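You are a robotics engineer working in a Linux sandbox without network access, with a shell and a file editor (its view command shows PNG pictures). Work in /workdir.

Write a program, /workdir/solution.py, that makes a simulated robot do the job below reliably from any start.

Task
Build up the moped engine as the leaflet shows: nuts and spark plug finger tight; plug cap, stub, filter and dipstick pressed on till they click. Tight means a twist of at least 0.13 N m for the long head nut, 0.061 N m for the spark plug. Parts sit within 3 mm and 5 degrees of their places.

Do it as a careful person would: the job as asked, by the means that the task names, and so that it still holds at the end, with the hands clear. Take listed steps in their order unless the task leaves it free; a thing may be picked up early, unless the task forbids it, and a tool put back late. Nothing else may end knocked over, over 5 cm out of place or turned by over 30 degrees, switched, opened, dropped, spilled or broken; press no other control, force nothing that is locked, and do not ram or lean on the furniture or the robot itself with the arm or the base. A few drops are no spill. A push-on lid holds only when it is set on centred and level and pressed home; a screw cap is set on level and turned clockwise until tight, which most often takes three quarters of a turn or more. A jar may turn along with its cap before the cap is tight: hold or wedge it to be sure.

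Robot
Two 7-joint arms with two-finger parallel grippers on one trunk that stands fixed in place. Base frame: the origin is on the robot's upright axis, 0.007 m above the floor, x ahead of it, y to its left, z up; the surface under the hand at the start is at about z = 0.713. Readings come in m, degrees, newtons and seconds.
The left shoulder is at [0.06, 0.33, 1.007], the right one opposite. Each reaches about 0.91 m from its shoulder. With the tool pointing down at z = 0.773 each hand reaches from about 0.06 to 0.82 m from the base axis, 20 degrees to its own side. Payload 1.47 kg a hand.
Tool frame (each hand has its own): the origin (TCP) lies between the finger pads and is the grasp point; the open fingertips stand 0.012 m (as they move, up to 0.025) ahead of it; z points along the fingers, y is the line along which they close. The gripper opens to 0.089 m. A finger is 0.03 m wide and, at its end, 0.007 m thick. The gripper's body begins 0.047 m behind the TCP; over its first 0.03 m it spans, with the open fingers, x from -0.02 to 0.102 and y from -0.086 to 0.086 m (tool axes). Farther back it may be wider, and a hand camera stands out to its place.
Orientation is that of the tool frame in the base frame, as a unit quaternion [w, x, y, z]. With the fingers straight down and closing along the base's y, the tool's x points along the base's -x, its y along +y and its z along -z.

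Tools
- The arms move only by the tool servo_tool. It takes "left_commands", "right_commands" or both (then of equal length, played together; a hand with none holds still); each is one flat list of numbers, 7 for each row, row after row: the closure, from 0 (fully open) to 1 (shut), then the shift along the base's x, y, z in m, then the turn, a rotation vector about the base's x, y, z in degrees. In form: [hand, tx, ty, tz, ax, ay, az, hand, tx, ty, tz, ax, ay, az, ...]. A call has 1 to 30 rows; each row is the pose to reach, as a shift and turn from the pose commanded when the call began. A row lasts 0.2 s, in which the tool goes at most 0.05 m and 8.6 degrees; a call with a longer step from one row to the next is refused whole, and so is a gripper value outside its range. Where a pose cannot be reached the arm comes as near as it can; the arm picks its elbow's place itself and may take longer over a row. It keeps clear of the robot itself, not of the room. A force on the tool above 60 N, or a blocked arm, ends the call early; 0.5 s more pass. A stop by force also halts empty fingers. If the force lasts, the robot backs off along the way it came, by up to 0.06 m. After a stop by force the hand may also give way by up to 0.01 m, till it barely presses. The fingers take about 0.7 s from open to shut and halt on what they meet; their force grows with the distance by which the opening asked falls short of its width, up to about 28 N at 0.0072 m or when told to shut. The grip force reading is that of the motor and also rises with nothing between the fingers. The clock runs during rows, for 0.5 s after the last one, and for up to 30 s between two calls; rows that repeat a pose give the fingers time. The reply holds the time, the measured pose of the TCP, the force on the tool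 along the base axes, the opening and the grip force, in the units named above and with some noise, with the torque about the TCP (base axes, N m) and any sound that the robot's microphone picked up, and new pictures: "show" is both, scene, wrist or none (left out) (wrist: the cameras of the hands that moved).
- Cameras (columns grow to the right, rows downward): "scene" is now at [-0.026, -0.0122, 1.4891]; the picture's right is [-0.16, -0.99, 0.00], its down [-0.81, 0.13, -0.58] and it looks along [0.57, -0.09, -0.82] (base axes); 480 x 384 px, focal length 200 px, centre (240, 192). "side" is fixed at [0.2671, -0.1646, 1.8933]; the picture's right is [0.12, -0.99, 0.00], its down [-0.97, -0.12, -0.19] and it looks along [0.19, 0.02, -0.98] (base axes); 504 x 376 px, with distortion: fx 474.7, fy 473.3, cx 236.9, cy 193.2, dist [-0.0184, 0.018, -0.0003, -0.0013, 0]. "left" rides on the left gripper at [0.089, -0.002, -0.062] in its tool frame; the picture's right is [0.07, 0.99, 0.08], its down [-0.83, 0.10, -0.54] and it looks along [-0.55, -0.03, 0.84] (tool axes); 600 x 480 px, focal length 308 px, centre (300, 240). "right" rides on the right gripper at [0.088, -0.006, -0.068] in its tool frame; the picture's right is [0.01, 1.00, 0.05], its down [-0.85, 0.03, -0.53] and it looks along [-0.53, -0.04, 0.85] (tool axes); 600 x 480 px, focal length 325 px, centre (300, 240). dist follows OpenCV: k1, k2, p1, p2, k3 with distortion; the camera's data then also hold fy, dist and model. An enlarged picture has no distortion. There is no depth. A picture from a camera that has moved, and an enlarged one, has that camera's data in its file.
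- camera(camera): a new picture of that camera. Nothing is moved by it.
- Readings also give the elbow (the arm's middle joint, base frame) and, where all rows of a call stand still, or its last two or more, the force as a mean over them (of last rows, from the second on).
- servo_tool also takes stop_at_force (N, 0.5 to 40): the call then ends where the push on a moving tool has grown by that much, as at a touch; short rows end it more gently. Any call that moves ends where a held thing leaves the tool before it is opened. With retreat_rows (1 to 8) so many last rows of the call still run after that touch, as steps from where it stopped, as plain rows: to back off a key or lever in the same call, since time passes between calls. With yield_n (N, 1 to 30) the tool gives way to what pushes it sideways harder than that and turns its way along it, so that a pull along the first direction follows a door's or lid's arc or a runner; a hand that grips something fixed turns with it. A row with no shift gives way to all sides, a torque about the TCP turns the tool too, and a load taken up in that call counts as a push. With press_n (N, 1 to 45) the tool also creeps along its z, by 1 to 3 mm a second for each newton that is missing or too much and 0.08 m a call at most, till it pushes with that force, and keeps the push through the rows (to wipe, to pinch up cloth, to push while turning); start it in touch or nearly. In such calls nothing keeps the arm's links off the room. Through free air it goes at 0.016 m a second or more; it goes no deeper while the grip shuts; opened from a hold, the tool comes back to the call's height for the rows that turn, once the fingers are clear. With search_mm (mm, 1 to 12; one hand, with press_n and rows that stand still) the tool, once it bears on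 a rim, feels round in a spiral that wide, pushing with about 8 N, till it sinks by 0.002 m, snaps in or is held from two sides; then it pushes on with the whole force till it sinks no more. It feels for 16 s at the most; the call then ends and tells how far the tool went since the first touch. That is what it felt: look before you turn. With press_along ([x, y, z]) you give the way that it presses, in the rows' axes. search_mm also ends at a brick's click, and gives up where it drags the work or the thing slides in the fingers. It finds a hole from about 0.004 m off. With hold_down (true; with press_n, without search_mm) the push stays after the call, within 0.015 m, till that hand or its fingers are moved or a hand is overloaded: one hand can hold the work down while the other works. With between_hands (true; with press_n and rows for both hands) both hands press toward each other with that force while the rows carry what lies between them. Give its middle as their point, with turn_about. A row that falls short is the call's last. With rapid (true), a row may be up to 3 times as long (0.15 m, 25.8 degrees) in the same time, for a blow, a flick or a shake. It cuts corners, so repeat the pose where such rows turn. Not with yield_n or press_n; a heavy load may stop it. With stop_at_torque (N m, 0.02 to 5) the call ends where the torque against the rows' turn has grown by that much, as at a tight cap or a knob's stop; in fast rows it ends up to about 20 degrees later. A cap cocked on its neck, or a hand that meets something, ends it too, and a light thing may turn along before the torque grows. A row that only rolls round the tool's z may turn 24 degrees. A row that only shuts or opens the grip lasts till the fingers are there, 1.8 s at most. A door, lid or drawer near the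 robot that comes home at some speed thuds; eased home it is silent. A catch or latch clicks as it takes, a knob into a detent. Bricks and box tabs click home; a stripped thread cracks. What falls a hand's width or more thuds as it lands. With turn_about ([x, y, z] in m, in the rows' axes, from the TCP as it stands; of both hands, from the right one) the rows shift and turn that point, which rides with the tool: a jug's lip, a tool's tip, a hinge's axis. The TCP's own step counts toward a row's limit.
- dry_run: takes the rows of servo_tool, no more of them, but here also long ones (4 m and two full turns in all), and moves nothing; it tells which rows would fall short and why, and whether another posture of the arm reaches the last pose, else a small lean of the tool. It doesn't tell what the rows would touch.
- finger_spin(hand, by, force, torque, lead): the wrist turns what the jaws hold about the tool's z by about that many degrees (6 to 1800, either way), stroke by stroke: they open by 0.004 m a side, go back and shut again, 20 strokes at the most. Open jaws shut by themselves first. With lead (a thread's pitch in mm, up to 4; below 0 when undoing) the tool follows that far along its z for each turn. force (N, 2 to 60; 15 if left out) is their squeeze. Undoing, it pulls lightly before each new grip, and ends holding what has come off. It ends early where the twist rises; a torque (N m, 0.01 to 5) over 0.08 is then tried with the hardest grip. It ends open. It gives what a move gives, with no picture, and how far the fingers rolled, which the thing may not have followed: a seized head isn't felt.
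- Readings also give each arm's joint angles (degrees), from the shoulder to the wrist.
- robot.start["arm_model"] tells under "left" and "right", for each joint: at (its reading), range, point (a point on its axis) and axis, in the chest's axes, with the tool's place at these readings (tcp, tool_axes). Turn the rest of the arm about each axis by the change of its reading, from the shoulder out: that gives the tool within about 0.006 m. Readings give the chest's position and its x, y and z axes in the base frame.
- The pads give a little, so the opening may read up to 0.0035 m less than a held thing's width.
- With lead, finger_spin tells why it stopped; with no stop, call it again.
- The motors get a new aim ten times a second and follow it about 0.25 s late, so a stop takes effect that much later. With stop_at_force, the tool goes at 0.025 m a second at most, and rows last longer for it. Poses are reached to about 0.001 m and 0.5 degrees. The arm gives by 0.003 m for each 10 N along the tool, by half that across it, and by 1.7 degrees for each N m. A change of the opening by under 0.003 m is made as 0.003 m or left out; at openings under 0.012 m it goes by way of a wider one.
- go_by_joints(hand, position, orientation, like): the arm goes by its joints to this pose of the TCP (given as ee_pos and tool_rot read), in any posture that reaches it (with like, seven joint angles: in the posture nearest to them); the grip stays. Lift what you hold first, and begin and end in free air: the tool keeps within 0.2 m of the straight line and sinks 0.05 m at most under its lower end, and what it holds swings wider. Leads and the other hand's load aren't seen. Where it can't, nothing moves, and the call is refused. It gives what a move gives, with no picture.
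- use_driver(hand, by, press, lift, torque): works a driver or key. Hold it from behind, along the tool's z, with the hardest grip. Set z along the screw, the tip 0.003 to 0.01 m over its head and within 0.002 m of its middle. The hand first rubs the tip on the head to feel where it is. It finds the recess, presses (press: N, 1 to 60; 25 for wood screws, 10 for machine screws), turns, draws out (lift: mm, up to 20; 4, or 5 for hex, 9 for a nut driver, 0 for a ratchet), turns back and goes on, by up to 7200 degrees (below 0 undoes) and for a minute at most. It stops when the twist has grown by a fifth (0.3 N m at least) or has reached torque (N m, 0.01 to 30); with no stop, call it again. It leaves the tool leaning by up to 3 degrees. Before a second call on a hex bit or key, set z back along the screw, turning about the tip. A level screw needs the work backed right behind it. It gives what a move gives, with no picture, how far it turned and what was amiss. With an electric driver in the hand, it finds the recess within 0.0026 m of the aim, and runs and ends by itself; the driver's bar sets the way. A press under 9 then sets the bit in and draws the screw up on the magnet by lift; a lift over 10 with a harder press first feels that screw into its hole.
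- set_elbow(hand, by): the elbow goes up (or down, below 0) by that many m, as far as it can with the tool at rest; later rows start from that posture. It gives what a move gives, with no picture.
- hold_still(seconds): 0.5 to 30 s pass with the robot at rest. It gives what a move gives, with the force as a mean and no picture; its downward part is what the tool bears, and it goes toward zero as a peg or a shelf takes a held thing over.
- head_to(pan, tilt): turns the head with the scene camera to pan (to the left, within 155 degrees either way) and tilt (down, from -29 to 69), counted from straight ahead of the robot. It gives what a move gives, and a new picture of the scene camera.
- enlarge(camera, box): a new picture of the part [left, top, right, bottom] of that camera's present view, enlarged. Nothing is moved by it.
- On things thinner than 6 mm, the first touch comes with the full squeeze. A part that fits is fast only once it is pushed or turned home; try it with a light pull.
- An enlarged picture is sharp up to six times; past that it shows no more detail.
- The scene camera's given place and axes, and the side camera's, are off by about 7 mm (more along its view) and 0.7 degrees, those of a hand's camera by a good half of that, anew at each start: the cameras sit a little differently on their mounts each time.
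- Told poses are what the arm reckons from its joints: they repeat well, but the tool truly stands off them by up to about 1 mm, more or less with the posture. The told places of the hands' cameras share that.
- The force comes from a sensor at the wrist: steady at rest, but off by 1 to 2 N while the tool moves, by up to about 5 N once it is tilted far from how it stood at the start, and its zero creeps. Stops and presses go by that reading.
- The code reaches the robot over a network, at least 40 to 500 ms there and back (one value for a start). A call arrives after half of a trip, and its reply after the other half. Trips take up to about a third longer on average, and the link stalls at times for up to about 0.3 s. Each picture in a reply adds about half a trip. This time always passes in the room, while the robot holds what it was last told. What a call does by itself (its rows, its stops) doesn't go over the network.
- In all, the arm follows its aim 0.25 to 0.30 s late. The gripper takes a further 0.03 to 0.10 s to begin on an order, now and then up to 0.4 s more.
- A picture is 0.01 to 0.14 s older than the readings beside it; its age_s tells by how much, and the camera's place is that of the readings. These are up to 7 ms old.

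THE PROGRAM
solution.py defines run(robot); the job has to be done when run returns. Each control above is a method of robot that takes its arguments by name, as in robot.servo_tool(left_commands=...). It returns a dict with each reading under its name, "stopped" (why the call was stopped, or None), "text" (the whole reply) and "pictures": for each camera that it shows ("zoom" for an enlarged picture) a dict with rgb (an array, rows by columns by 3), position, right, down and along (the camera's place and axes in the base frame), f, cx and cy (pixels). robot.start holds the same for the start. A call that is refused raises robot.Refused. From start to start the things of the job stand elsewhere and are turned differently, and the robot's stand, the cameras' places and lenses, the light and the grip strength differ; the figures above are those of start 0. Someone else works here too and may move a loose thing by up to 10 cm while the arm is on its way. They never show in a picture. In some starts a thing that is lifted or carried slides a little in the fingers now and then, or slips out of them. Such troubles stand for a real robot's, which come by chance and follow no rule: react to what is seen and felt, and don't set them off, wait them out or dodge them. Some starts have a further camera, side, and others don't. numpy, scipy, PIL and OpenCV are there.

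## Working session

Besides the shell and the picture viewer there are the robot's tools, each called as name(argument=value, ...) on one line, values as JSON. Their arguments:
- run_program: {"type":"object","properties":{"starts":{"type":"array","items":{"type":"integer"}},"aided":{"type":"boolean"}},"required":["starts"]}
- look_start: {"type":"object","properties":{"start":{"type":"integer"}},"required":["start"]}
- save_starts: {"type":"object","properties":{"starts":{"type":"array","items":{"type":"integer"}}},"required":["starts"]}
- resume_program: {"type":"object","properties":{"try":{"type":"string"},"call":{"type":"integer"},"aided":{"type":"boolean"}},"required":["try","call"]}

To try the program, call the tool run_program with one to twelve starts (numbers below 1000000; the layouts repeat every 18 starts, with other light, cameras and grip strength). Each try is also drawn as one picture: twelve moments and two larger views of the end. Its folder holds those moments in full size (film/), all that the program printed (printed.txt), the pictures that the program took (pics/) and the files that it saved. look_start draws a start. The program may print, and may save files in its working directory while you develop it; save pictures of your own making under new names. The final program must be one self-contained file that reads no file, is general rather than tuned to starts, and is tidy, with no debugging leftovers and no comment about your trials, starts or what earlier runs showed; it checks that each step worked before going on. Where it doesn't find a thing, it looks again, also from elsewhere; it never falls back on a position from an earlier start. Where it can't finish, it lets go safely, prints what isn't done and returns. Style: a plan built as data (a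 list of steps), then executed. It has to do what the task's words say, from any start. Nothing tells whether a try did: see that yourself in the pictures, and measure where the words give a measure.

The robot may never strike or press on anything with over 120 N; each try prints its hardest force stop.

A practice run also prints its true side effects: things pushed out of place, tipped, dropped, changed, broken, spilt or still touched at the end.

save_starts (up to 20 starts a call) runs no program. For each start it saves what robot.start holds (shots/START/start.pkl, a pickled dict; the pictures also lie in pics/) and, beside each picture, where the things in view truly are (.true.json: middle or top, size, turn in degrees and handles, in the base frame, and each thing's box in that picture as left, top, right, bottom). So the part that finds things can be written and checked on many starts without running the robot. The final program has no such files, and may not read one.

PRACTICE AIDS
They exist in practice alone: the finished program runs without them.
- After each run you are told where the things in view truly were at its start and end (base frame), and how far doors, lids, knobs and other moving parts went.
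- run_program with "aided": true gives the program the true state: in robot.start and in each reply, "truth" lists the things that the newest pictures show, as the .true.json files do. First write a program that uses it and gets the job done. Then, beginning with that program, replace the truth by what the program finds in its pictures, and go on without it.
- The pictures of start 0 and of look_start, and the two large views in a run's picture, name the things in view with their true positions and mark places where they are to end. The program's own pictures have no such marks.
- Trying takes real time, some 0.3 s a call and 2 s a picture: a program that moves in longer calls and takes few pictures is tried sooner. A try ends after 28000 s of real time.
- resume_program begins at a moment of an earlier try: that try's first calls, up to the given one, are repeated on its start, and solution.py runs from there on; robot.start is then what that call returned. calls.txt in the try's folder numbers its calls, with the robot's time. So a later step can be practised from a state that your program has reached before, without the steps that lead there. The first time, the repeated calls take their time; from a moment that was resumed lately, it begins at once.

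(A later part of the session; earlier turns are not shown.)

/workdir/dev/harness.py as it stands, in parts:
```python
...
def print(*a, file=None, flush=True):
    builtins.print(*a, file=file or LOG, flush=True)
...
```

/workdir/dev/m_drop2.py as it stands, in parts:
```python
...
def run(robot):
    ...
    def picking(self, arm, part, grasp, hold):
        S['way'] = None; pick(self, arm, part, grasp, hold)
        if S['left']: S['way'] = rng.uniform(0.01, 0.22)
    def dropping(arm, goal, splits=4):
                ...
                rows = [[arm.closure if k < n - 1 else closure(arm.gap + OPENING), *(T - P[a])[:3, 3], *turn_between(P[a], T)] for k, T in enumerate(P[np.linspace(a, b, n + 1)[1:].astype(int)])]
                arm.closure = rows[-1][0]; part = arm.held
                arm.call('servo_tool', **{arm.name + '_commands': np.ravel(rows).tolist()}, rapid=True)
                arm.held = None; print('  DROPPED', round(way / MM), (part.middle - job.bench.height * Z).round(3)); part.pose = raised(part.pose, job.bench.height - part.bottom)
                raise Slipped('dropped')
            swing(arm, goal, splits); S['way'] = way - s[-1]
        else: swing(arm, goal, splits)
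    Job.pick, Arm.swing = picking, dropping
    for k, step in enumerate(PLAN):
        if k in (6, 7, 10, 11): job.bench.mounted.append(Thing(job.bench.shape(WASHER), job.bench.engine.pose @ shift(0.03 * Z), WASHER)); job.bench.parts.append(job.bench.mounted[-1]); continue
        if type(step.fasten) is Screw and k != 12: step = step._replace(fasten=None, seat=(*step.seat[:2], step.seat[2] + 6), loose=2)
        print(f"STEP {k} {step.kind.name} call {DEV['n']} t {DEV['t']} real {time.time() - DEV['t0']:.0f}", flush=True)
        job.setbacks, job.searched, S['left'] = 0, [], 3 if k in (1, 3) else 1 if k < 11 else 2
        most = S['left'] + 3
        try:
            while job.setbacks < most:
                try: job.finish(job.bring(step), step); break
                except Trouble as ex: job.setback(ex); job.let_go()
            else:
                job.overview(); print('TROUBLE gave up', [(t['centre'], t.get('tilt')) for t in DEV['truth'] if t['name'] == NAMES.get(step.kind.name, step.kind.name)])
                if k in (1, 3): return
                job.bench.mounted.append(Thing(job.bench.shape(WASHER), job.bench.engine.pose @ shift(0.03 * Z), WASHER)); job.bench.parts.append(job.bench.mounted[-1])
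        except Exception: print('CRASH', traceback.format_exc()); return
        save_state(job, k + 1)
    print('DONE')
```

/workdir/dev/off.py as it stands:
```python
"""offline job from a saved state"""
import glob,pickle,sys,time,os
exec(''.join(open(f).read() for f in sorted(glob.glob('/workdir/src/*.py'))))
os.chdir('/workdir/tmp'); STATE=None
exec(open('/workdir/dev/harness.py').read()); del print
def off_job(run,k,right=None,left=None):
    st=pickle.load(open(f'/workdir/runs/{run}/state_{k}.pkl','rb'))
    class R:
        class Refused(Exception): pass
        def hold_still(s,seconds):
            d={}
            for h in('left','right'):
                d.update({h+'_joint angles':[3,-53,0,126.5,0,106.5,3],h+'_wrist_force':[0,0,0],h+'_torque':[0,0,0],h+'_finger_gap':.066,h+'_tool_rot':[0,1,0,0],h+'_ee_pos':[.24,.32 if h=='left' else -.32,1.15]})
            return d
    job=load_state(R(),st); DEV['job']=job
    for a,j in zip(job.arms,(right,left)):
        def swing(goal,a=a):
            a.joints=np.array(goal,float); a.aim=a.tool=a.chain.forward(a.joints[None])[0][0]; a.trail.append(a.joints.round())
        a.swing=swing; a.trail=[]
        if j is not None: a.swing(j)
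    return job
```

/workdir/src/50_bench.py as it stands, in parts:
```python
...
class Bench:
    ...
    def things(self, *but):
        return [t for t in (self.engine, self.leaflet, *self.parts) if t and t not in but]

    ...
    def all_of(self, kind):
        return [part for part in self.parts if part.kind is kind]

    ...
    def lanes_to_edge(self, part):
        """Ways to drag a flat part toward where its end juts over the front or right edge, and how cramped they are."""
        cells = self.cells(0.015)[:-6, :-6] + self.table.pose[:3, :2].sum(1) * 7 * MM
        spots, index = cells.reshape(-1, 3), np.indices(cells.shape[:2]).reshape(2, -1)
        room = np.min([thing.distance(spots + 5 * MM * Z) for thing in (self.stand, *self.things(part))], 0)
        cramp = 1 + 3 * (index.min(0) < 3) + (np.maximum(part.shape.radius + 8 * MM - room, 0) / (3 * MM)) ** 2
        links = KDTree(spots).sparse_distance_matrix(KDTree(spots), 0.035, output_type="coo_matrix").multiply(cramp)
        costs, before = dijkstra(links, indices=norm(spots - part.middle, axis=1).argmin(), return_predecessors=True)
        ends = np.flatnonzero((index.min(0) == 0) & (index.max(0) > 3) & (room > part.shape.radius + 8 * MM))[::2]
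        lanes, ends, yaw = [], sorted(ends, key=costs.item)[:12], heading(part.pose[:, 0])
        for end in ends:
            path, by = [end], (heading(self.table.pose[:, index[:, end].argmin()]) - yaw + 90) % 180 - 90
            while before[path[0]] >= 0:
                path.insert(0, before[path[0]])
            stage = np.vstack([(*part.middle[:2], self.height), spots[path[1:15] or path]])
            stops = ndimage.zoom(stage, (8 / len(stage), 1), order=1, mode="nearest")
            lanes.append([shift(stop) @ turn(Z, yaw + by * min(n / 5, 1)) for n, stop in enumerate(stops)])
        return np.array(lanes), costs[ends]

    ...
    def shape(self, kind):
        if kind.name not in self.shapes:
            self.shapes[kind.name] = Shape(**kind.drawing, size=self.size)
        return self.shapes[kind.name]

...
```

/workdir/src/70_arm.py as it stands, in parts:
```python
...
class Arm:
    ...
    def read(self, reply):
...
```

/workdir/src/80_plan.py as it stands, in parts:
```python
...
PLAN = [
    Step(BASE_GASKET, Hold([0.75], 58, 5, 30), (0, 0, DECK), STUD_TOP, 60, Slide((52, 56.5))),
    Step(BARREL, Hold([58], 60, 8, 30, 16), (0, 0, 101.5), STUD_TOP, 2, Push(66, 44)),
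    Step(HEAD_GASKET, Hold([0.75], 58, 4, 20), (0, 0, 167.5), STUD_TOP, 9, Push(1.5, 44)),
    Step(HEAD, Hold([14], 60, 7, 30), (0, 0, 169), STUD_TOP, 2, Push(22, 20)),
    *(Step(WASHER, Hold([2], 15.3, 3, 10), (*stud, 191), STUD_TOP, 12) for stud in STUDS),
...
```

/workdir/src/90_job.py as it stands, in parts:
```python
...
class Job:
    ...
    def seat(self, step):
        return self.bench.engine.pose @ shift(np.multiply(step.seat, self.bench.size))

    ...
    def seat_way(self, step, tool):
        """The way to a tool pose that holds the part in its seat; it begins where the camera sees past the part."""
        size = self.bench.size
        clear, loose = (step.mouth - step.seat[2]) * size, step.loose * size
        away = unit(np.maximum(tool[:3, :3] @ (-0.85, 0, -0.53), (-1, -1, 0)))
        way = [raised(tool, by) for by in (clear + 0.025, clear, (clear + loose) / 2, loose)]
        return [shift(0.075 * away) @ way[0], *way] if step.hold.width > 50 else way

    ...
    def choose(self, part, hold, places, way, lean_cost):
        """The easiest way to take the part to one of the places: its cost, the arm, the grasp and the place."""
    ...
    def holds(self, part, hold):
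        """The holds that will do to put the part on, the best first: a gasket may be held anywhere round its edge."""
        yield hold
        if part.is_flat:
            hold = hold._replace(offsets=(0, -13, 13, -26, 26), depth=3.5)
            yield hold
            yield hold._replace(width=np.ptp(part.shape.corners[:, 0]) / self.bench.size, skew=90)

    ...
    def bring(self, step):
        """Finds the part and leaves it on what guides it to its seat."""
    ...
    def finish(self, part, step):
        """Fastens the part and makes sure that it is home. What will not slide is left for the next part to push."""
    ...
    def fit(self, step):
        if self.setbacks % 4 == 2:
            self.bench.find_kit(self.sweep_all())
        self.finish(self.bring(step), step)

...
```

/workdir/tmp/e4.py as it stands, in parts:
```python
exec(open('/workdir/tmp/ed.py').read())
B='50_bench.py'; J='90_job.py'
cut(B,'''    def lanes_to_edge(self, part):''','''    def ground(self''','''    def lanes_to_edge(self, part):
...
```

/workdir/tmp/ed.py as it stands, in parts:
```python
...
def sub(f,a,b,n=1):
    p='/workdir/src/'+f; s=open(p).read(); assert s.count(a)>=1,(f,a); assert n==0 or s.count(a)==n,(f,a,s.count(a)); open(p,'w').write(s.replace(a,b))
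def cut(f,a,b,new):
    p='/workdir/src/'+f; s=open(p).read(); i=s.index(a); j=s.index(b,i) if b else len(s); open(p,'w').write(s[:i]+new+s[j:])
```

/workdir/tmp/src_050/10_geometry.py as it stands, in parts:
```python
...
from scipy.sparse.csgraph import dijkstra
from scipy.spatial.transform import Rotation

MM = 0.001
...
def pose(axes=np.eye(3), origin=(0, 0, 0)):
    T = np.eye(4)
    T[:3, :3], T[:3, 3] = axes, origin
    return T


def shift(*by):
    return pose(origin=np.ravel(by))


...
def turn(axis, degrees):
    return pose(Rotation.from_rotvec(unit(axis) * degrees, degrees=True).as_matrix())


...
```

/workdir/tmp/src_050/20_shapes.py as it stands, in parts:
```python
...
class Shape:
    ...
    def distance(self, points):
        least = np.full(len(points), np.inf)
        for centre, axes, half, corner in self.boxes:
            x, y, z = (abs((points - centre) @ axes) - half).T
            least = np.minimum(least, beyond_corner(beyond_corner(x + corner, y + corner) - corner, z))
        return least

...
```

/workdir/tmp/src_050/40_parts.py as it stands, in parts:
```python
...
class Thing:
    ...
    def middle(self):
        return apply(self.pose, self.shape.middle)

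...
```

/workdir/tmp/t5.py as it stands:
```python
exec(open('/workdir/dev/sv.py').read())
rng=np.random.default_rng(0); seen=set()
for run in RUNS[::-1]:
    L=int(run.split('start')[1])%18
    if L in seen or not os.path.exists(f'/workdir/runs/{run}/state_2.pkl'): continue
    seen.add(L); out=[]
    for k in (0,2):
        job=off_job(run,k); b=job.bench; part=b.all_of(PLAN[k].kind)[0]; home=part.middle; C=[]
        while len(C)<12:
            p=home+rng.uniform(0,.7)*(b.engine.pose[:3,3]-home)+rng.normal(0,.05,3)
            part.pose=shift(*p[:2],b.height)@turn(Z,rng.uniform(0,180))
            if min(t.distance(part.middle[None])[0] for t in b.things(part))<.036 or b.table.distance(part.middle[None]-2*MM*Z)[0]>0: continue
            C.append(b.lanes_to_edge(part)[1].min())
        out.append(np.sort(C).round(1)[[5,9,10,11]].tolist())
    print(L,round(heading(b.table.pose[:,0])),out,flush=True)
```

```bash
cd /workdir && sed -i 's/^from scipy.spatial.transform import Rotation/from scipy.spatial import KDTree\nfrom scipy.spatial.transform import Rotation/' src/10_geometry.py; OMP_NUM_THREADS=1 python tmp/t5.py;  OMP_NUM_THREADS=1 python tmp/t4b.py
```

```text
10 5 [[0.5, 0.5, 0.5, 0.5], [0.4, 0.5, 0.5, 0.5]]
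8 2 [[0.8, 1.3, 1.3, 1.5], [0.5, 0.5, 0.5, 0.6]]
7 1 [[0.5, 0.5, 0.6, 0.6], [0.5, 0.6, 0.6, 0.6]]
5 4 [[0.4, 0.4, 0.4, 0.5], [0.3, 0.5, 0.5, 0.8]]
1 1 [[8.9, 8.9, 9.1, 9.1], [8.1, 8.1, 8.1, 8.1]]
9 -6 [[0.2, 9.8, 9.8, 10.0], [0.5, 0.8, 0.8, 0.8]]
6 -2 [[0.2, 1.3, 1.5, 1.6], [0.3, 1.2, 1.3, 1.3]]
2 -6 [[0.4, 0.5, 0.5, 0.5], [0.4, 0.5, 0.5, 0.7]]
0 -2 [[0.5, 0.6, 0.6, 0.6], [0.3, 0.3, 0.4, 0.4]]
16 5 [[0.8, 0.8, 0.8, 0.8], [0.3, 0.7, 0.7, 0.7]]
15 -4 [[0.3, 1.2, 1.4, 1.4], [0.5, 0.5, 0.5, 0.5]]
14 4 [[0.3, 2.2, 2.2, 2.2], [1.3, 1.4, 1.4, 1.4]]
13 5 [[0.4, 0.4, 0.4, 0.5], [0.5, 0.5, 0.6, 0.6]]
11 5 [[0.6, 1.0, 1.3, 1.4], [0.4, 0.4, 0.5, 0.7]]
17 0 [[3.0, 3.1, 3.1, 3.1], [0.9, 1.0, 1.0, 1.0]]
4 6 [[0.1, 0.1, 3.8, 3.9], [0.3, 2.7, 2.9, 2.9]]
3 2 [[0.9, 1.0, 1.0, 1.0], [0.4, 0.5, 0.5, 0.7]]
050_start19 tilt 0; plan 0 None; plan 0 None; plan 90 None; drag 46 (2, 180, 0) 7.93 [[0.206, 0.274], [0.224, 0.047]]; plan 0 None; plan 0 None; plan 90 None; drag 46 (3, 270, 0) 7.4 [[0.224, 0.047], [0.214, -0.298]]; plan 0 None; plan 0 None; plan 90 ((0.85), 'left', 20, 20, array([ -0., -36.,   6.])); picked; ['<module>', 'bring', 'pick']; [ 313. -210.    1.][('peg board', array([47.])), ('washer', array([78.])), ('washer', array([58.])), ('washer', array([69.]))] 7
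050_start28 tilt 1; plan 0 None; drag 0 (4, 240, -25) 0.0 [[0.619, 0.122], [0.619, 0.172]]; plan 0 ((0.23), 'left', 10, 10, array([-0., -0., 15.])); picked; ['<module>', 'bring', 'pick']; [-155.    6.   16.][(None, array([90.]))] 3
```

```bash
cd /workdir && cat > tmp/t6.py <<'EOF'
exec(open('/workdir/dev/sv.py').read())
for k in (0,2):
  job=off_job('050_start19',k); b=job.bench; step=PLAN[k]; part=b.all_of(step.kind)[0]; seats=job.seat(step)@np.array([turn(Z,0),turn(Z,180)])
  for y in (0.3,0.0):
    part.pose=b.table.pose@shift(-.343,y,0); o=[]
    for d in (20,26,32,38,44,50):
        b.stand.pose=shift(part.middle[0]-.16-d*MM,0,0)
        o.append((d,[round(float(min(job.choose(part,h,seats,lambda tool: job.seat_way(step,tool),1.5)[0],9)),1) for h in list(job.holds(part,step.hold))[1:]]))
    print(k,part.middle.round(3),o)
EOF
OMP_NUM_THREADS=1 python tmp/t6.py; ls runs/050_start19/pics/*.png | sed 's/.*\///' | sort -n | head -24 | tr '\n' ' '
```

```text
0 [0.19  0.28  0.717] [(20, [9.0, 9.0]), (26, [9.0, 9.0]), (32, [9.0, 9.0]), (38, [1.2, 9.0]), (44, [0.9, 9.0]), (50, [0.7, 9.0])]
0 [ 0.195 -0.02   0.717] [(20, [9.0, 9.0]), (26, [9.0, 9.0]), (32, [0.6, 9.0]), (38, [0.4, 9.0]), (44, [0.3, 9.0]), (50, [0.2, 9.0])]
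2 [0.19  0.28  0.717] [(20, [9.0, 9.0]), (26, [9.0, 9.0]), (32, [9.0, 9.0]), (38, [1.2, 9.0]), (44, [0.9, 9.0]), (50, [0.7, 9.0])]
2 [ 0.195 -0.02   0.717] [(20, [9.0, 9.0]), (26, [9.0, 9.0]), (32, [0.6, 9.0]), (38, [0.4, 9.0]), (44, [0.3, 9.0]), (50, [0.2, 9.0])]
000_left.png 000_right.png 000_scene.png 000_side.png 001_scene.png 006_scene.png 011_right.png 015_right.png 017_right.png 020_right.png 022_right.png 025_right.png 028_right.png 030_right.png 037_left.png 042_left.png 044_left.png 047_left.png 049_left.png 052_left.png 055_left.png 057_left.png 071_zoom.png 075_zoom.png 
```

```bash
cd /workdir && cat > tmp/e5.py <<'EOF'
exec(open('/workdir/tmp/ed.py').read())
B='50_bench.py'; J='90_job.py'
cut(B,'''        room = np.min([thing.distance(spots + 5 * MM * Z) for thing in (self.stand''','''        links =''','''        room = np.min([thing.distance(spots + 5 * MM * Z) + 16 * MM * (thing is self.stand)
                       for thing in (self.stand, *self.things(part))], 0) - part.shape.radius - 8 * MM
        cramp = 1 + 3 * np.maximum(3 - index.min(0), 0) + (np.minimum(room, 0) / (3 * MM)) ** 2
''')
sub(B,'(room > part.shape.radius + 8 * MM))[::2]','(room > 0))[::2]')
EOF
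python tmp/e5.py; OMP_NUM_THREADS=1 python tmp/t5.py | sed -n 5,6p; cat > dev/m_gask.py <<'EOF'
exec_drop = True
EOF
python - <<'EOF'
s=open('/workdir/dev/m_drop2.py').read()
s=s.replace("for k, step in enumerate(PLAN):","for k, step in enumerate(PLAN[:3]):").replace("3 if k in (1, 3) else 1 if k < 11 else 2","0 if k == 1 else 2").replace("most = S['left'] + 3","most = S['left'] + 5").replace("job.finish(job.bring(step), step)","job.fit(step)").replace("rng.uniform(0.01, 0.22)","rng.uniform(0.01, 0.14)")
open('/workdir/dev/m_gask.py','w').write(s)
s=open('/workdir/dev/m_drop2.py').read()
s=s.replace("most = S['left'] + 3","most = S['left'] + 5").replace("job.finish(job.bring(step), step)","job.fit(step)")
open('/workdir/dev/m_drop2.py','w').write(s)
EOF
python dev/build.py dev/m_gask.py
```

```text
1 1 [[5.7, 5.7, 5.8, 5.8], [5.6, 5.6, 5.7, 5.7]]
9 -6 [[0.4, 10.2, 10.2, 10.3], [0.6, 0.9, 1.0, 1.0]]
```

run_program(starts=[19,21,23,27,32,35], aided=true)

```text
start 19: the program ran to its end; ended at 875 s after 382 calls; force stops 0; side effects: none; picture: runs/051_start19/film.png
truly, at the start (base frame, m): base gasket middle [0.307, 0.076, 0.733], turned 108.0 degrees; finned cylinder barrel middle [0.43, 0.151, 0.749], turned -53.0 degrees; copper head gasket middle [0.307, 0.188, 0.733], turned 70.0 degrees; cylinder head middle [0.513, 0.287, 0.732], turned 152.0 degrees; thick washer middle [0.271, -0.206, 0.734], turned -57.0 degrees; thick washer middle [0.275, -0.253, 0.734], turned 84.0 degrees; thick washer middle [0.278, -0.3, 0.734], turned -103.0 degrees; thick washer middle [0.282, -0.348, 0.734], turned -70.0 degrees; long head nut middle [0.561, -0.231, 0.722], turned 142.0 degrees; long head nut middle [0.314, -0.019, 0.722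], turned 25.0 degrees; long head nut middle [0.605, -0.21, 0.722], turned 96.0 degrees; long head nut middle [0.537, -0.176, 0.722], turned -124.0 degrees; spark plug middle [0.575, -0.01, 0.724], turned 72.0 degrees; spark plug cap middle [0.55, 0.094, 0.726], turned -102.0 degrees; intake stub middle [0.244, -0.037, 0.73], turned 101.0 degrees; air filter middle [0.581, -0.101, 0.739], turned 18.0 degrees
truly, at the end (base frame, m): base gasket middle [0.428, 0.034, 0.82], turned 91.0 degrees; finned cylinder barrel middle [0.427, 0.034, 0.855], turned -89.0 degrees; copper head gasket middle [0.428, 0.033, 0.89], turned 91.0 degrees; cylinder head middle [0.513, 0.287, 0.732], turned 152.0 degrees; thick washer middle [0.271, -0.206, 0.734], turned -57.0 degrees; thick washer middle [0.275, -0.253, 0.734], turned 84.0 degrees; thick washer middle [0.278, -0.3, 0.734], turned -103.0 degrees; thick washer middle [0.282, -0.348, 0.734], turned -70.0 degrees; long head nut middle [0.561, -0.231, 0.722], turned 142.0 degrees; long head nut middle [0.314, -0.019, 0.722], turned 25.0 degrees; long head nut middle [0.605, -0.21, 0.722], turned 96.0 degrees; long head nut middle [0.537, -0.176, 0.722], turned -124.0 degrees; spark plug middle [0.575, -0.01, 0.724], turned 72.0 degrees; spark plug cap middle [0.55, 0.094, 0.726], turned -102.0 degrees; intake stub middle [0.258, -0.055, 0.731], turned 125.0 degrees; air filter middle [0.581, -0.101, 0.739], turned 18.0 degrees

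start 21: the program ran to its end; ended at 947 s after 454 calls; force stops 0; side effects: none; picture: runs/051_start21/film.png
truly, at the start (base frame, m): base gasket middle [0.286, 0.458, 0.73], turned 93.0 degrees; finned cylinder barrel middle [0.439, 0.486, 0.748], turned 66.0 degrees; copper head gasket middle [0.31, 0.35, 0.73], turned -78.0 degrees; cylinder head middle [0.549, 0.489, 0.731], turned -174.0 degrees; thick washer middle [0.354, -0.11, 0.733], turned 106.0 degrees; thick washer middle [0.358, -0.155, 0.733], turned -90.0 degrees; thick washer middle [0.365, -0.201, 0.733], turned -71.0 degrees; thick washer middle [0.369, -0.248, 0.733], turned 78.0 degrees; long head nut middle [0.599, 0.207, 0.721], turned 38.0 degrees; long head nut middle [0.744, -0.059, 0.721], turned 135.0 degrees; long head nut middle [0.34, 0.037, 0.721], turned -45.0 degrees; long head nut middle [0.295, 0.246, 0.721], turned -44.0 degrees; spark plug middle [0.258, -0.034, 0.723], turned -126.0 degrees; spark plug cap middle [0.523, -0.012, 0.725], turned -153.0 degrees; intake stub middle [0.629, -0.073, 0.729], turned 24.0 degrees; air filter middle [0.569, 0.077, 0.738], turned -65.0 degrees
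truly, at the end (base frame, m): base gasket middle [0.468, 0.226, 0.817], turned 92.0 degrees; finned cylinder barrel middle [0.468, 0.226, 0.851], turned 92.0 degrees; copper head gasket middle [0.468, 0.225, 0.885], turned 92.0 degrees; cylinder head middle [0.549, 0.489, 0.731], turned -174.0 degrees; thick washer middle [0.354, -0.11, 0.733], turned 106.0 degrees; thick washer middle [0.358, -0.155, 0.733], turned -90.0 degrees; thick washer middle [0.365, -0.201, 0.733], turned -71.0 degrees; thick washer middle [0.369, -0.248, 0.733], turned 78.0 degrees; long head nut middle [0.599, 0.207, 0.721], turned 38.0 degrees; long head nut middle [0.744, -0.059, 0.721], turned 135.0 degrees; long head nut middle [0.34, 0.037, 0.721], turned -45.0 degrees; long head nut middle [0.295, 0.246, 0.721], turned -44.0 degrees; spark plug middle [0.258, -0.034, 0.723], turned -126.0 degrees; spark plug cap middle [0.523, -0.012, 0.725], turned -153.0 degrees; intake stub middle [0.629, -0.073, 0.729], turned 24.0 degrees; air filter middle [0.569, 0.077, 0.738], turned -65.0 degrees

start 23: the program ran to its end; ended at 640 s after 303 calls; force stops 0; side effects: none; picture: runs/051_start23/film.png
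truly, at the start (base frame, m): base gasket middle [0.325, 0.4, 0.734], turned -88.0 degrees; finned cylinder barrel middle [0.525, 0.297, 0.749], turned 117.0 degrees; copper head gasket middle [0.353, 0.303, 0.734], turned -76.0 degrees; cylinder head middle [0.55, 0.458, 0.733], turned -18.0 degrees; thick washer middle [0.381, -0.114, 0.734], turned 120.0 degrees; thick washer middle [0.379, -0.157, 0.734], turned -90.0 degrees; thick washer middle [0.378, -0.201, 0.734], turned -82.0 degrees; thick washer middle [0.377, -0.244, 0.734], turned 70.0 degrees; long head nut middle [0.329, 0.162, 0.724], turned -172.0 degrees; long head nut middle [0.318, -0.007, 0.724], turned -134.0 degrees; long head nut middle [0.43, -0.276, 0.724], turned 137.0 degrees; long head nut middle [0.313, -0.203, 0.724], turned 50.0 degrees; spark plug middle [0.366, 0.061, 0.725], turned -144.0 degrees; spark plug cap middle [0.464, -0.314, 0.727], turned -8.0 degrees; intake stub middle [0.559, -0.33, 0.731], turned -89.0 degrees; air filter middle [0.6, 0.04, 0.739], turned 58.0 degrees
truly, at the end (base frame, m): base gasket middle [0.49, 0.166, 0.813], turned -87.0 degrees; finned cylinder barrel middle [0.491, 0.166, 0.845], turned 93.0 degrees; copper head gasket middle [0.49, 0.165, 0.876], turned -86.0 degrees; cylinder head middle [0.55, 0.458, 0.733], turned -18.0 degrees; thick washer middle [0.381, -0.114, 0.734], turned 120.0 degrees; thick washer middle [0.379, -0.157, 0.734], turned -90.0 degrees; thick washer middle [0.378, -0.201, 0.734], turned -82.0 degrees; thick washer middle [0.377, -0.244, 0.734], turned 70.0 degrees; long head nut middle [0.329, 0.162, 0.724], turned -172.0 degrees; long head nut middle [0.318, -0.007, 0.724], turned -134.0 degrees; long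 head nut middle [0.43, -0.276, 0.724], turned 137.0 degrees; long head nut middle [0.313, -0.203, 0.724], turned 50.0 degrees; spark plug middle [0.366, 0.061, 0.725], turned -144.0 degrees; spark plug cap middle [0.464, -0.314, 0.727], turned -8.0 degrees; intake stub middle [0.559, -0.33, 0.731], turned -89.0 degrees; air filter middle [0.6, 0.04, 0.739], turned 58.0 degrees

start 27: the program ran to its end; ended at 845 s after 404 calls; force stops 0; side effects: none; picture: runs/051_start27/film.png
truly, at the start (base frame, m): base gasket middle [0.493, -0.323, 0.743], turned 100.0 degrees; finned cylinder barrel middle [0.472, 0.03, 0.758], turned -175.0 degrees; copper head gasket middle [0.467, -0.219, 0.743], turned -80.0 degrees; cylinder head middle [0.723, 0.374, 0.741], turned -146.0 degrees; thick washer middle [0.587, 0.368, 0.743], turned 53.0 degrees; thick washer middle [0.565, 0.326, 0.743], turned 40.0 degrees; thick washer middle [0.542, 0.285, 0.743], turned 63.0 degrees; thick washer middle [0.522, 0.245, 0.743], turned -114.0 degrees; long head nut middle [0.76, -0.297, 0.732], turned -63.0 degrees; long head nut middle [0.571, -0.408, 0.732], turned 64.0 degrees; long head nut middle [0.433, -0.454, 0.732], turned 154.0 degrees; long head nut middle [0.73, -0.485, 0.732], turned 46.0 degrees; spark plug middle [0.441, -0.128, 0.734], turned -9.0 degrees; spark plug cap middle [0.724, -0.363, 0.735], turned 16.0 degrees; intake stub middle [0.451, -0.05, 0.74], turned -164.0 degrees; air filter middle [0.655, -0.264, 0.748], turned 157.0 degrees
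truly, at the end (base frame, m): base gasket middle [0.725, -0.244, 0.726], turned 86.0 degrees; finned cylinder barrel middle [0.632, 0.009, 0.858], turned -97.0 degrees; copper head gasket middle [0.55, -0.206, 0.726], turned -96.0 degrees; cylinder head middle [0.723, 0.374, 0.741], turned -146.0 degrees; thick washer middle [0.587, 0.368, 0.743], turned 53.0 degrees; thick washer middle [0.565, 0.326, 0.743], turned 40.0 degrees; thick washer middle [0.542, 0.285, 0.743], turned 63.0 degrees; thick washer middle [0.522, 0.245, 0.743], turned -114.0 degrees; long head nut middle [0.76, -0.297, 0.732], turned -63.0 degrees; long head nut middle [0.571, -0.408, 0.732], turned 64.0 degrees; long head nut middle [0.433, -0.454, 0.732], turned 154.0 degrees; long head nut middle [0.73, -0.485, 0.732], turned 46.0 degrees; spark plug middle [0.441, -0.128, 0.734], turned -9.0 degrees; spark plug cap middle [0.724, -0.363, 0.735], turned 16.0 degrees; intake stub middle [0.451, -0.05, 0.74], turned -164.0 degrees; air filter middle [0.655, -0.264, 0.748], turned 157.0 degrees

start 32: the program ran to its end; ended at 1562 s after 681 calls; force stops 0; side effects: eng head gasket on the floor; picture: runs/051_start32/film.png
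truly, at the start (base frame, m): base gasket middle [0.443, 0.157, 0.728], turned 63.0 degrees; finned cylinder barrel middle [0.384, 0.432, 0.744], turned -21.0 degrees; copper head gasket middle [0.467, 0.254, 0.728], turned 80.0 degrees; cylinder head middle [0.545, 0.335, 0.727], turned -7.0 degrees; thick washer middle [0.402, -0.2, 0.729], turned 96.0 degrees; thick washer middle [0.393, -0.245, 0.729], turned 67.0 degrees; thick washer middle [0.382, -0.289, 0.729], turned -121.0 degrees; thick washer middle [0.373, -0.336, 0.729], turned 94.0 degrees; long head nut middle [0.47, -0.285, 0.718], turned 136.0 degrees; long head nut middle [0.434, -0.323, 0.718], turned 175.0 degrees; long head nut middle [0.395, -0.067, 0.718], turned 17.0 degrees; long head nut middle [0.461, -0.209, 0.718], turned -136.0 degrees; spark plug middle [0.744, -0.413, 0.72], turned 104.0 degrees; spark plug cap middle [0.56, -0.371, 0.721], turned -83.0 degrees; intake stub middle [0.615, -0.088, 0.731], turned -172.0 degrees; air filter middle [0.452, -0.417, 0.734], turned -77.0 degrees
truly, at the end (base frame, m): base gasket middle [0.497, 0.143, 0.715], turned 70.0 degrees; finned cylinder barrel middle [0.546, 0.049, 0.845], turned 94.0 degrees; copper head gasket middle [0.578, -0.251, -0.008], turned 40.0 degrees; cylinder head middle [0.545, 0.335, 0.727], turned -7.0 degrees; thick washer middle [0.402, -0.2, 0.729], turned 96.0 degrees; thick washer middle [0.393, -0.245, 0.729], turned 67.0 degrees; long head nut middle [0.47, -0.285, 0.718], turned 136.0 degrees; long head nut middle [0.434, -0.323, 0.718], turned 175.0 degrees; long head nut middle [0.395, -0.067, 0.718], turned 17.0 degrees; long head nut middle [0.461, -0.209, 0.718], turned -136.0 degrees; spark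 plug middle [0.744, -0.413, 0.72], turned 104.0 degrees; spark plug cap middle [0.56, -0.371, 0.721], turned -83.0 degrees; intake stub middle [0.615, -0.088, 0.731], turned -172.0 degrees; air filter middle [0.452, -0.417, 0.734], turned -77.0 degrees; oil dipstick middle [0.656, -0.457, 0.722], turned -40.0 degrees

start 35: the program ran to its end; ended at 885 s after 407 calls; force stops 0; side effects: none; picture: runs/051_start35/film.png
truly, at the start (base frame, m): base gasket middle [0.304, 0.164, 0.738], turned 97.0 degrees; finned cylinder barrel middle [0.441, -0.262, 0.757], turned -90.0 degrees; copper head gasket middle [0.315, 0.064, 0.738], turned -82.0 degrees; cylinder head middle [0.452, 0.315, 0.739], turned 67.0 degrees; thick washer middle [0.324, -0.316, 0.741], turned -97.0 degrees; thick washer middle [0.331, -0.364, 0.741], turned -60.0 degrees; thick washer middle [0.337, -0.413, 0.741], turned 101.0 degrees; thick washer middle [0.343, -0.46, 0.741], turned -84.0 degrees; long head nut middle [0.32, -0.242, 0.729], turned -118.0 degrees; long head nut middle [0.601, -0.302, 0.729], turned -176.0 degrees; long head nut middle [0.507, -0.52, 0.729], turned -16.0 degrees; long head nut middle [0.379, -0.23, 0.729], turned 23.0 degrees; spark plug middle [0.54, 0.198, 0.763], turned -136.0 degrees; spark plug cap middle [0.501, -0.291, 0.732], turned 79.0 degrees; intake stub middle [0.608, -0.517, 0.737], turned -103.0 degrees; air filter middle [0.561, -0.24, 0.746], turned -13.0 degrees
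truly, at the end (base frame, m): base gasket middle [0.445, -0.014, 0.828], turned 90.0 degrees; finned cylinder barrel middle [0.445, -0.013, 0.864], turned -90.0 degrees; copper head gasket middle [0.451, 0.088, 0.722], turned 175.0 degrees; cylinder head middle [0.452, 0.315, 0.739], turned 67.0 degrees; thick washer middle [0.324, -0.316, 0.741], turned -97.0 degrees; thick washer middle [0.331, -0.364, 0.741], turned -60.0 degrees; thick washer middle [0.337, -0.413, 0.741], turned 101.0 degrees; thick washer middle [0.343, -0.46, 0.741], turned -84.0 degrees; long head nut middle [0.32, -0.242, 0.729], turned -118.0 degrees; long head nut middle [0.601, -0.302, 0.729], turned -176.0 degrees; long head nut middle [0.507, -0.52, 0.729], turned -16.0 degrees; long head nut middle [0.379, -0.23, 0.729], turned 23.0 degrees; spark plug middle [0.54, 0.198, 0.763], turned -136.0 degrees; spark plug cap middle [0.501, -0.291, 0.732], turned 79.0 degrees; intake stub middle [0.608, -0.517, 0.737], turned -103.0 degrees; air filter middle [0.561, -0.24, 0.746], turned -13.0 degrees
```

```bash
cd /workdir && cat > dev/br.sh <<'EOF'
#!/bin/bash
# br.sh RUN : brief story
grep -E "^STEP|Setback|DROPPED|  drag |plan .*\(|aside|TROUBLE|CRASH|lies|Error" runs/$1/log.txt | sed -E 's/np.float64//g; s/array//g; s/ call .*//; s/ +/ /g' | tr '\n' ';' | sed 's/STEP/\nSTEP/g; s/Setback: dropped.;//g' | grep -E "Setback|DROP|aside|drag|lies" | cut -c1-${2:-1500}
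EOF
for r in 27 32 35; do echo "== $r"; bash dev/br.sh 051_start$r 1300; done
```

```text
== 27
STEP 0 base gasket; plan 0 ((0.25), 'right', 10, 10, ([ 0., -0., 4.])); DROPPED 98 [ 0.567 -0.25 0.107]; lies 2.1 -2.0; lies 0.3 0.1; drag 44 (0, 90, 0) 6.64 [[0.53, -0.268], [0.731, -0.241]]; lies 0.2 0.6;Setback: there is no room for a hand.; lies 0.3 0.3;Setback: there is no room for a hand.; lies 0.3 0.7;Setback: there is no room for a hand.; lies 0.5 0.6;Setback: there is no room for a hand.; lies 0.1 0.5;Setback: there is no room for a hand.; lies 0.0 0.5;Setback: there is no room for a hand.;TROUBLE gave up [([0.725, -0.244, 0.726], 0)];
STEP 2 copper head gasket; plan 0 ((0.28), 'left', 10, 10, ([-3., -0., 5.])); DROPPED 102 [ 0.469 -0.222 0.168]; lies 2.8 -0.6; lies 19.9 0.5; plan 90 ((0.36), 'right', 0, 20, ([ -0., -35., 6.])); DROPPED 86 [ 0.527 -0.201 0.128]; lies 0.2 0.3;Setback: there is no room for a hand.; lies 0.2 -0.1;Setback: there is no room for a hand.; lies 0.2 0.4;Setback: there is no room for a hand.; lies 0.1 0.0;Setback: there is no room for a hand.; lies 0.0 0.6;Setback: there is no room for a hand.;TROUBLE gave up [([0.55, -0.206, 0.726], 0)];
== 32
STEP 0 base gasket; plan 0 ((0.16), 'left', 0, 0, ([0., 0., 1.])); DROPPED 129 [0.48 0.141 0.19 ]; lies 9.7 0.5; plan 0 ((0.51), 'left', 29, 20, ([-6., -0., 6.])); DROPPED 3 [0.495 0.138 0.119];Setback: the left arm has no free way.; lies 3.3 0.2; plan 0 ((0.37), 'left', 13, 10, ([-17., 0., 5.]));Setback: the fingers did not get the base gasket.; lies 4.8 -1.3; plan 0 ((0.27), 'left', 14, 10, ([-17., 0., 5.]));Setback: the fingers did not get the base gasket.; lies 3.4 0.5; plan 0 ((0.19), 'left', 13, 10, ([ 4., -0., 5.]));Setback: the fingers did not get the base gasket.; lies 3.4 0.4; plan 0 ((0.19),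 'left', 13, 10, ([-4., -0., 5.]));Setback: the fingers did not get the base gasket.;TROUBLE gave up [([0.497, 0.143, 0.715], 4)];
STEP 2 copper head gasket; plan 0 ((0.11), 'left', 0, 0, ([0., 0., 2.])); DROPPED 66 [0.511 0.201 0.164]; lies 1.7 -0.5; lies 0.5 -0.1; drag 44 (10, 180, 0) 0.59 [[0.544, 0.211], [0.311, 0.082]]; lies 0.3 0.1; plan 0 ((0.28), 'right', 10, 10, ([-22., 0., 5.])); DROPPED 73 [0.332 0.086 0.124];Setback: no copper head gasket is to be seen.;Setback: no copper head gasket is to be seen.;Setback: no copper head gasket is to be seen.; lies 2.8 1.8;Setback: no copper head gasket is to be seen.; lies 3.6 0.8;Setback: no copper head gasket is to be seen.;TROUBLE gave up [([0.578, -0.251, -0.008], 0)];
== 35
STEP 0 base gasket; plan 0 ((0.2), 'right', 10, 10, ([-0., -0., 3.])); DROPPED 130 [0.381 0.132 0.174]; lies 0.3 -0.4; drag 46 (0, 90, 0) 0.54 [[0.362, 0.151], [0.211, 0.286]]; lies 0.2 -0.2; plan 0 ((0.82), 'right', 30, 30, ([36., -0., 9.])); DROPPED 84 [0.297 0.233 0.092]; lies 3.5 0.4; plan 90 ((0.58), 'right', 17, 20, ([-0., 5., 4.]));
STEP 2 copper head gasket; plan 0 ((0.08), 'right', 0, 0, ([-0., -0., 1.])); DROPPED 21 [0.319 0.068 0.087]; lies 16.9 0.2; plan 90 ((0.19), 'right', 7, 10, ([ -0., -23., 3.]));Setback: the copper head gasket slipped out.; lies 16.3 -0.5; plan 90 ((0.18), 'right', 6, 10, ([ 0., -23., 3.])); DROPPED 85 [0.342 0.108 0.142]; lies 19.4 -1.4; lies 0.4 -0.7;Setback: there is no room for a hand.; lies 0.2 0.3;Setback: there is no room for a hand.; lies 0.4 -0.1;Setback: there is no room for a hand.; lies 0.6 -0.7;Setback: there is no room for a hand.;TROUBLE gave up [([0.451, 0.088, 0.722], 0)];
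```

```bash
cd /workdir; ls dev; grep -l -i "press_n" dev/m_*.py
```

```text
base0.py
br.sh
build.py
cal0.py
fake.py
fitparts.py
harness.py
kin0.py
lg.sh
load.py
m_drop.py
m_drop2.py
m_first.py
m_gask.py
m_hand.py
m_leaf.py
m_nut.py
m_round.py
m_servo.py
m_survey.py
m_tip.py
m_x.py
mkstate.py
notes.py
off.py
par.sh
shapefit.py
sheet.py
show.py
spy.sh
st.sh
state.py
sum.sh
sv.py
t_base.py
t_find.py
t_flip.py
t_gask.py
t_kit.py
t_leads.py
t_leaf.py
t_map.py
t_mem.py
t_one.py
t_pat.py
t_plan.py
t_rekit.py
t_room.py
t_size.py
t_tipfit.py
t_tumble.py
t_up.py
t_wood.py
t_x.py
tip.py
truth.py
two.sh
x_survey.py
dev/m_nut.py
```

```bash
cd /workdir; cat dev/m_x.py; cat dev/m_nut.py | head -40; ls runs | tr '\n' ' '; grep -l -i pinch runs/*/printed.txt; ls runs/041*
```

```text
def tr(tag):
    T = {t['name']: t for t in DEV.get('truth') or []}
    for n in ('spark plug cap',):
        if n in T: print('      TRUE', tag, T[n]['centre'], T[n]['tilt'])
def run(robot):
    job = begin(robot); b = job.bench; step = PLAN[13]
    job.last = min(job.arms, key=lambda a: norm(a.tool[:2, 3] - b.engine.pose[:2, 3])); job.last.closure = closure(job.last.gap)
    part = b.all_of(CAP)[0]; part.pose = raised(job.seat(step), 0.002)
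    f = Job.find_on_seat
    def spy(*a):
        try: f(*a)
        finally: tr('seen')
    Job.find_on_seat = spy
    print(job.finish(part, step))
    job.view_of(part); tr('end')
def assembly(job):
    b = job.bench; D = {k: list(v) for k, v in ENGINE.items()}
    for p, st in zip(job.mounted, PLAN):
        T = shift(st.seat)
        for key, group in p.kind.drawing.items(): D[key] += [apply(T, s) for s in group]
    return Shape(**D, size=b.size)
def run(robot):
    job = begin(robot); b = job.bench; step = PLAN[8]
    part, view = job.locate(NUT)
    cost, arm, grasp, seat = job.choose(part, step)
    print("  plan", round(cost, 2), arm.name, grasp[:3, 2].round(2), (seat @ inv(part.pose) @ grasp)[:3, [0, 2]].T.round(2).ravel())
    job.pick(arm, part, grasp, step.hold, view)
    arm.travel(*job.seat_way(step, seat @ inv(arm.grip)))
    clear = (step.mouth - step.seat[2]) * b.size
    view = arm.look(np.r_[apply(seat, grid(0.04, 0.04) + clear / 2 * Z), apply(part.pose, part.shape.corners)])
    job.measure_grip(arm, arm.look(apply(part.pose, part.shape.corners)))
    A = assembly(job)
    f = search(A, [b.engine.pose], grid(4 * MM, MM, (X, Y, Z)), [view], 0.6 * MM, [part], 1500)[0]
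    f = refine(A, f.pose, [view], (2, 2, 2, 0, 0, 0), MM, [part], count=3000)
    b.parts = [p for p in b.parts if p not in job.mounted]; b.engine.shape = A
    note('engine', b.engine, f, [view]); seat = f.pose @ inv(b.engine.pose) @ seat; tool = seat @ inv(arm.grip)
    arm.move(raised(tool, clear + 10 * MM)); arm.move(raised(tool, clear + 3 * MM))
    def rep(t):
        print(t, DEV['n'], ((part.pose - seat)[:3, 3] / MM).round(1), arm.force, arm.gap)
        note(t, part, None, [arm.look(part.middle + grid(0.02, 0.02, (X, Y, Z)))])
    rep('above')
    arm.feel(raised(tool, -2 * MM), 4, 0.012); rep('felt')
    arm.servo([arm.aim] * 2, press_n=8, search_mm=3, press_along=[0, 0, -1]); print(arm.reply['text']); rep('searched')
    arm.held = None; arm.set_gap(arm.gap + OPENING); rep('open')
    arm.move(arm.tool @ shift(-0.04 * Z)); rep('back')
    print(repr(seat), arm.name)
002_start0 003_start0 005_start4 006_start5 007_start4 008_start0 008_start1 008_start13 009_start18 009_start19 009_start20 009_start21 009_start22 009_start23 009_start24 009_start25 009_start26 009_start27 009_start28 009_start29 010_start30 010_start31 010_start32 010_start33 010_start34 010_start35 011_start23 011_start29 012_start29 013_start23 013_start29 014_start18 014_start23 014_start29 015_start29 016_start23 017_start23 018_start23 019_start23 020_start23 021_start18 021_start23 021_start33 022_start18 023_start18 024_start18 025_start21 025_start24 025_start25 025_start29 025_start31 025_start34 026_start38 026_start44 027_start36 027_start37 027_start39 027_start40 027_start41 027_start45 027_start46 027_start48 027_start49 028_start41 029_start54 029_start55 029_start57 029_start58 029_start59 029_start63 029_start64 029_start66 029_start67 030_start59 031_start41 032_start59 032_start64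 033_start41 034_start41 035_start72 035_start73 035_start75 035_start76 035_start77 035_start81 035_start82 035_start84 035_start89 036_start75 037_start73 038_start101 038_start103 038_start104 038_start105 038_start106 038_start92 038_start96 038_start97 038_start98 039_start105 040_start108 040_start109 040_start111 040_start112 040_start113 040_start117 040_start118 040_start120 041_start109 042_start109 042_start111 042_start117 043_start117 044_start117 045_start117 046_start117 047_start111 048_start109 049_start18 049_start20 049_start22 049_start24 049_start27 049_start29 050_start19 050_start21 050_start23 050_start25 050_start26 050_start28 051_start19 051_start21 051_start23 051_start27 051_start32 051_start35 calls.txt
film
film.png
pics
printed.txt
solution.py
```

```bash
cd /workdir && for r in 022_start18 023_start18 024_start18; do echo == $r; sed -n '/^def run(robot)/,$p' runs/$r/solution.py | tail -22 | cut -c1-220; head -c 900 runs/$r/printed.txt; done
```

```text
== 022_start18
def run(robot):
    job = begin(robot); b = job.bench; step = PLAN[13]; part = b.mounted[-1]
    def tr(): return [(t['name'], t.get('middle')) for t in DEV['truth'] if 'plug' in t['name']]
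    arm, tool = job.come_over(part, step._replace(fasten=Press(18)), 32 * MM)
    print(tr())
    arm.move(raised(tool, 0.03)); arm.feel(tool); arm.set_gap(0)
    def rep(tag): print(tag, ((arm.tool - tool)[:3, 3] / MM).round(1), arm.force, arm.gap)
    rep('gripped')
    T = arm.tool
    for dz in (2, 4, 6, 4, 2, 0, -2, -4, -6, -8, -10, -12, -14, -7, 0, 2, 4, 6, 8, 10, 12):
        arm.servo([raised(arm.aim, dz * MM - (arm.aim - T)[2, 3])] * 3); arm.aim = raised(T, dz * MM); rep(dz)
    arm.feel(raised(T, -0.003), 4); rep('back')
    arm.set_gap(32 * MM); arm.move(raised(tool, 0.05)); job.check_on_seat(arm, part, step); print(tr())
    arm, tool = job.come_over(part, step, 0)
    arm.move(raised(tool, 0.01)); arm.feel(raised(tool, -0.02), 4, 0.012); rep('touch')
    for force in (10, 20, 30, 45):
        arm.bear_down(force, 8); rep(force)
    arm.servo([raised(arm.aim, 0.04)] * 2); job.check_on_seat(arm, part, step); print(tr())
== 023_start18
def run(robot):
    job = begin(robot); b = job.bench; step = PLAN[0]
    def tr(): return [(t['name'], {k: v for k, v in t.items() if k not in ('name', 'box', 'boxes')}) for t in DEV['truth'] if 'base' in t['name']][:1]
    part, view = job.locate(step.kind); cost, arm, grasp, turned = job.choose(part, step); job.pick(arm, part, grasp, step.hold, view)
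    def tool(h=0): return raised(job.seat(step) @ turned @ inv(arm.grip), h * b.size)
    def rep(tag): print(tag, ((arm.tool - tool())[:3, 3] / b.size).round(1), arm.force, arm.gap)
    arm.travel(*job.seat_way(step, tool())); job.measure_grip(arm); b.sight_engine(arm.look(apply(job.seat(step), grid(0.05, 0.05) + 107 * b.size * Z)))
    arm.move(tool(125)); arm.feel(tool(60), 4); rep('at')
    arm.held = None; arm.set_gap(arm.gap + OPENING); job.check_on_seat(arm, part, step); print(tr())
    arm.set_gap(53 * b.size); rep('gap')
    arm.feel(tool(0), 4); rep('felt')
    for f in (4, 6, 8, 12, 16):
        arm.bear_down(f, 10, yield_n=2); rep(f)
    note("in", part, None, [arm.look(part.middle + grid(0.04, 0.04))])
    arm.feel(raised(arm.tool, 0.01), 10); arm.set_gap(68 * b.size); arm.move(tool(60)); job.check_on_seat(arm, part, step); print(tr())
== 024_start18
    def tr(): return [(t['centre'], t.get('tilt')) for t in DEV['truth'] if 'base' in t['name']][:1]
    part = b.all_of(step.kind)[0]; part.pose = raised(job.seat(step), 35 * b.size)
    for a in job.arms: a.closure = closure(a.gap)
    job.arms[0].move(raised(job.arms[0].tool, 0.09))
    for a in job.arms: a.park()
    def tool(k): 
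        seat = job.seat(step); gap = (53, 58)[k % 2] * b.size
        return shift(apply(seat, 1.5 * b.size * Z)) @ hand_pose(heading(seat[:, 0]) + 90 * k, 90) @ shift(HALF_FINGER, 0, 14 * MM - fingertip(gap))
    def way(T): return [raised(T, .055) @ shift(-.06 * Z), raised(T, .055), raised(T, .025), raised(T, .002)]
    c, a, k = min((a.costs([way(tool(k))], 0.066, [part])[0], i, k) for i, a in enumerate(job.arms) for k in range(4)); arm = job.arms[a]; print(c, arm.name, k)
    def rep(tag): print(tag, ((arm.tool - tool(k))[:3, 3] / b.size).round(1), arm.force, arm.gap, turn_between(tool(k), arm.tool).round(1))
    arm.set_gap(0.066); arm.travel(*way(tool(k))); job.check_on_seat(arm, part, step); print(tr())
    arm.feel(way(tool(k))[1], 4); job.check_on_seat(arm, part, step)
    arm.set_gap((53, 58)[k % 2] * b.size); rep('gap')
    arm.feel(tool(k), 4); rep('felt')
    note("in", part, None, [arm.look(part.middle + grid(0.04, 0.04))]); print(tr())
    arm.feel(raised(tool(k), -0.01), 20); rep('felt')
    note("in", part, None, [arm.look(part.middle + grid(0.04, 0.04))]); print(tr())
    for f in (10, 20):
        arm.bear_down(f, 10, yield_n=2); rep(f)
    note("in", part, None, [arm.look(part.middle + grid(0.04, 0.04))])
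    arm.feel(raised(arm.tool, 0.01), 10); arm.set_gap(68 * b.size); arm.move(way(tool(k))[1]); job.check_on_seat(arm, part, step); print(tr())
```

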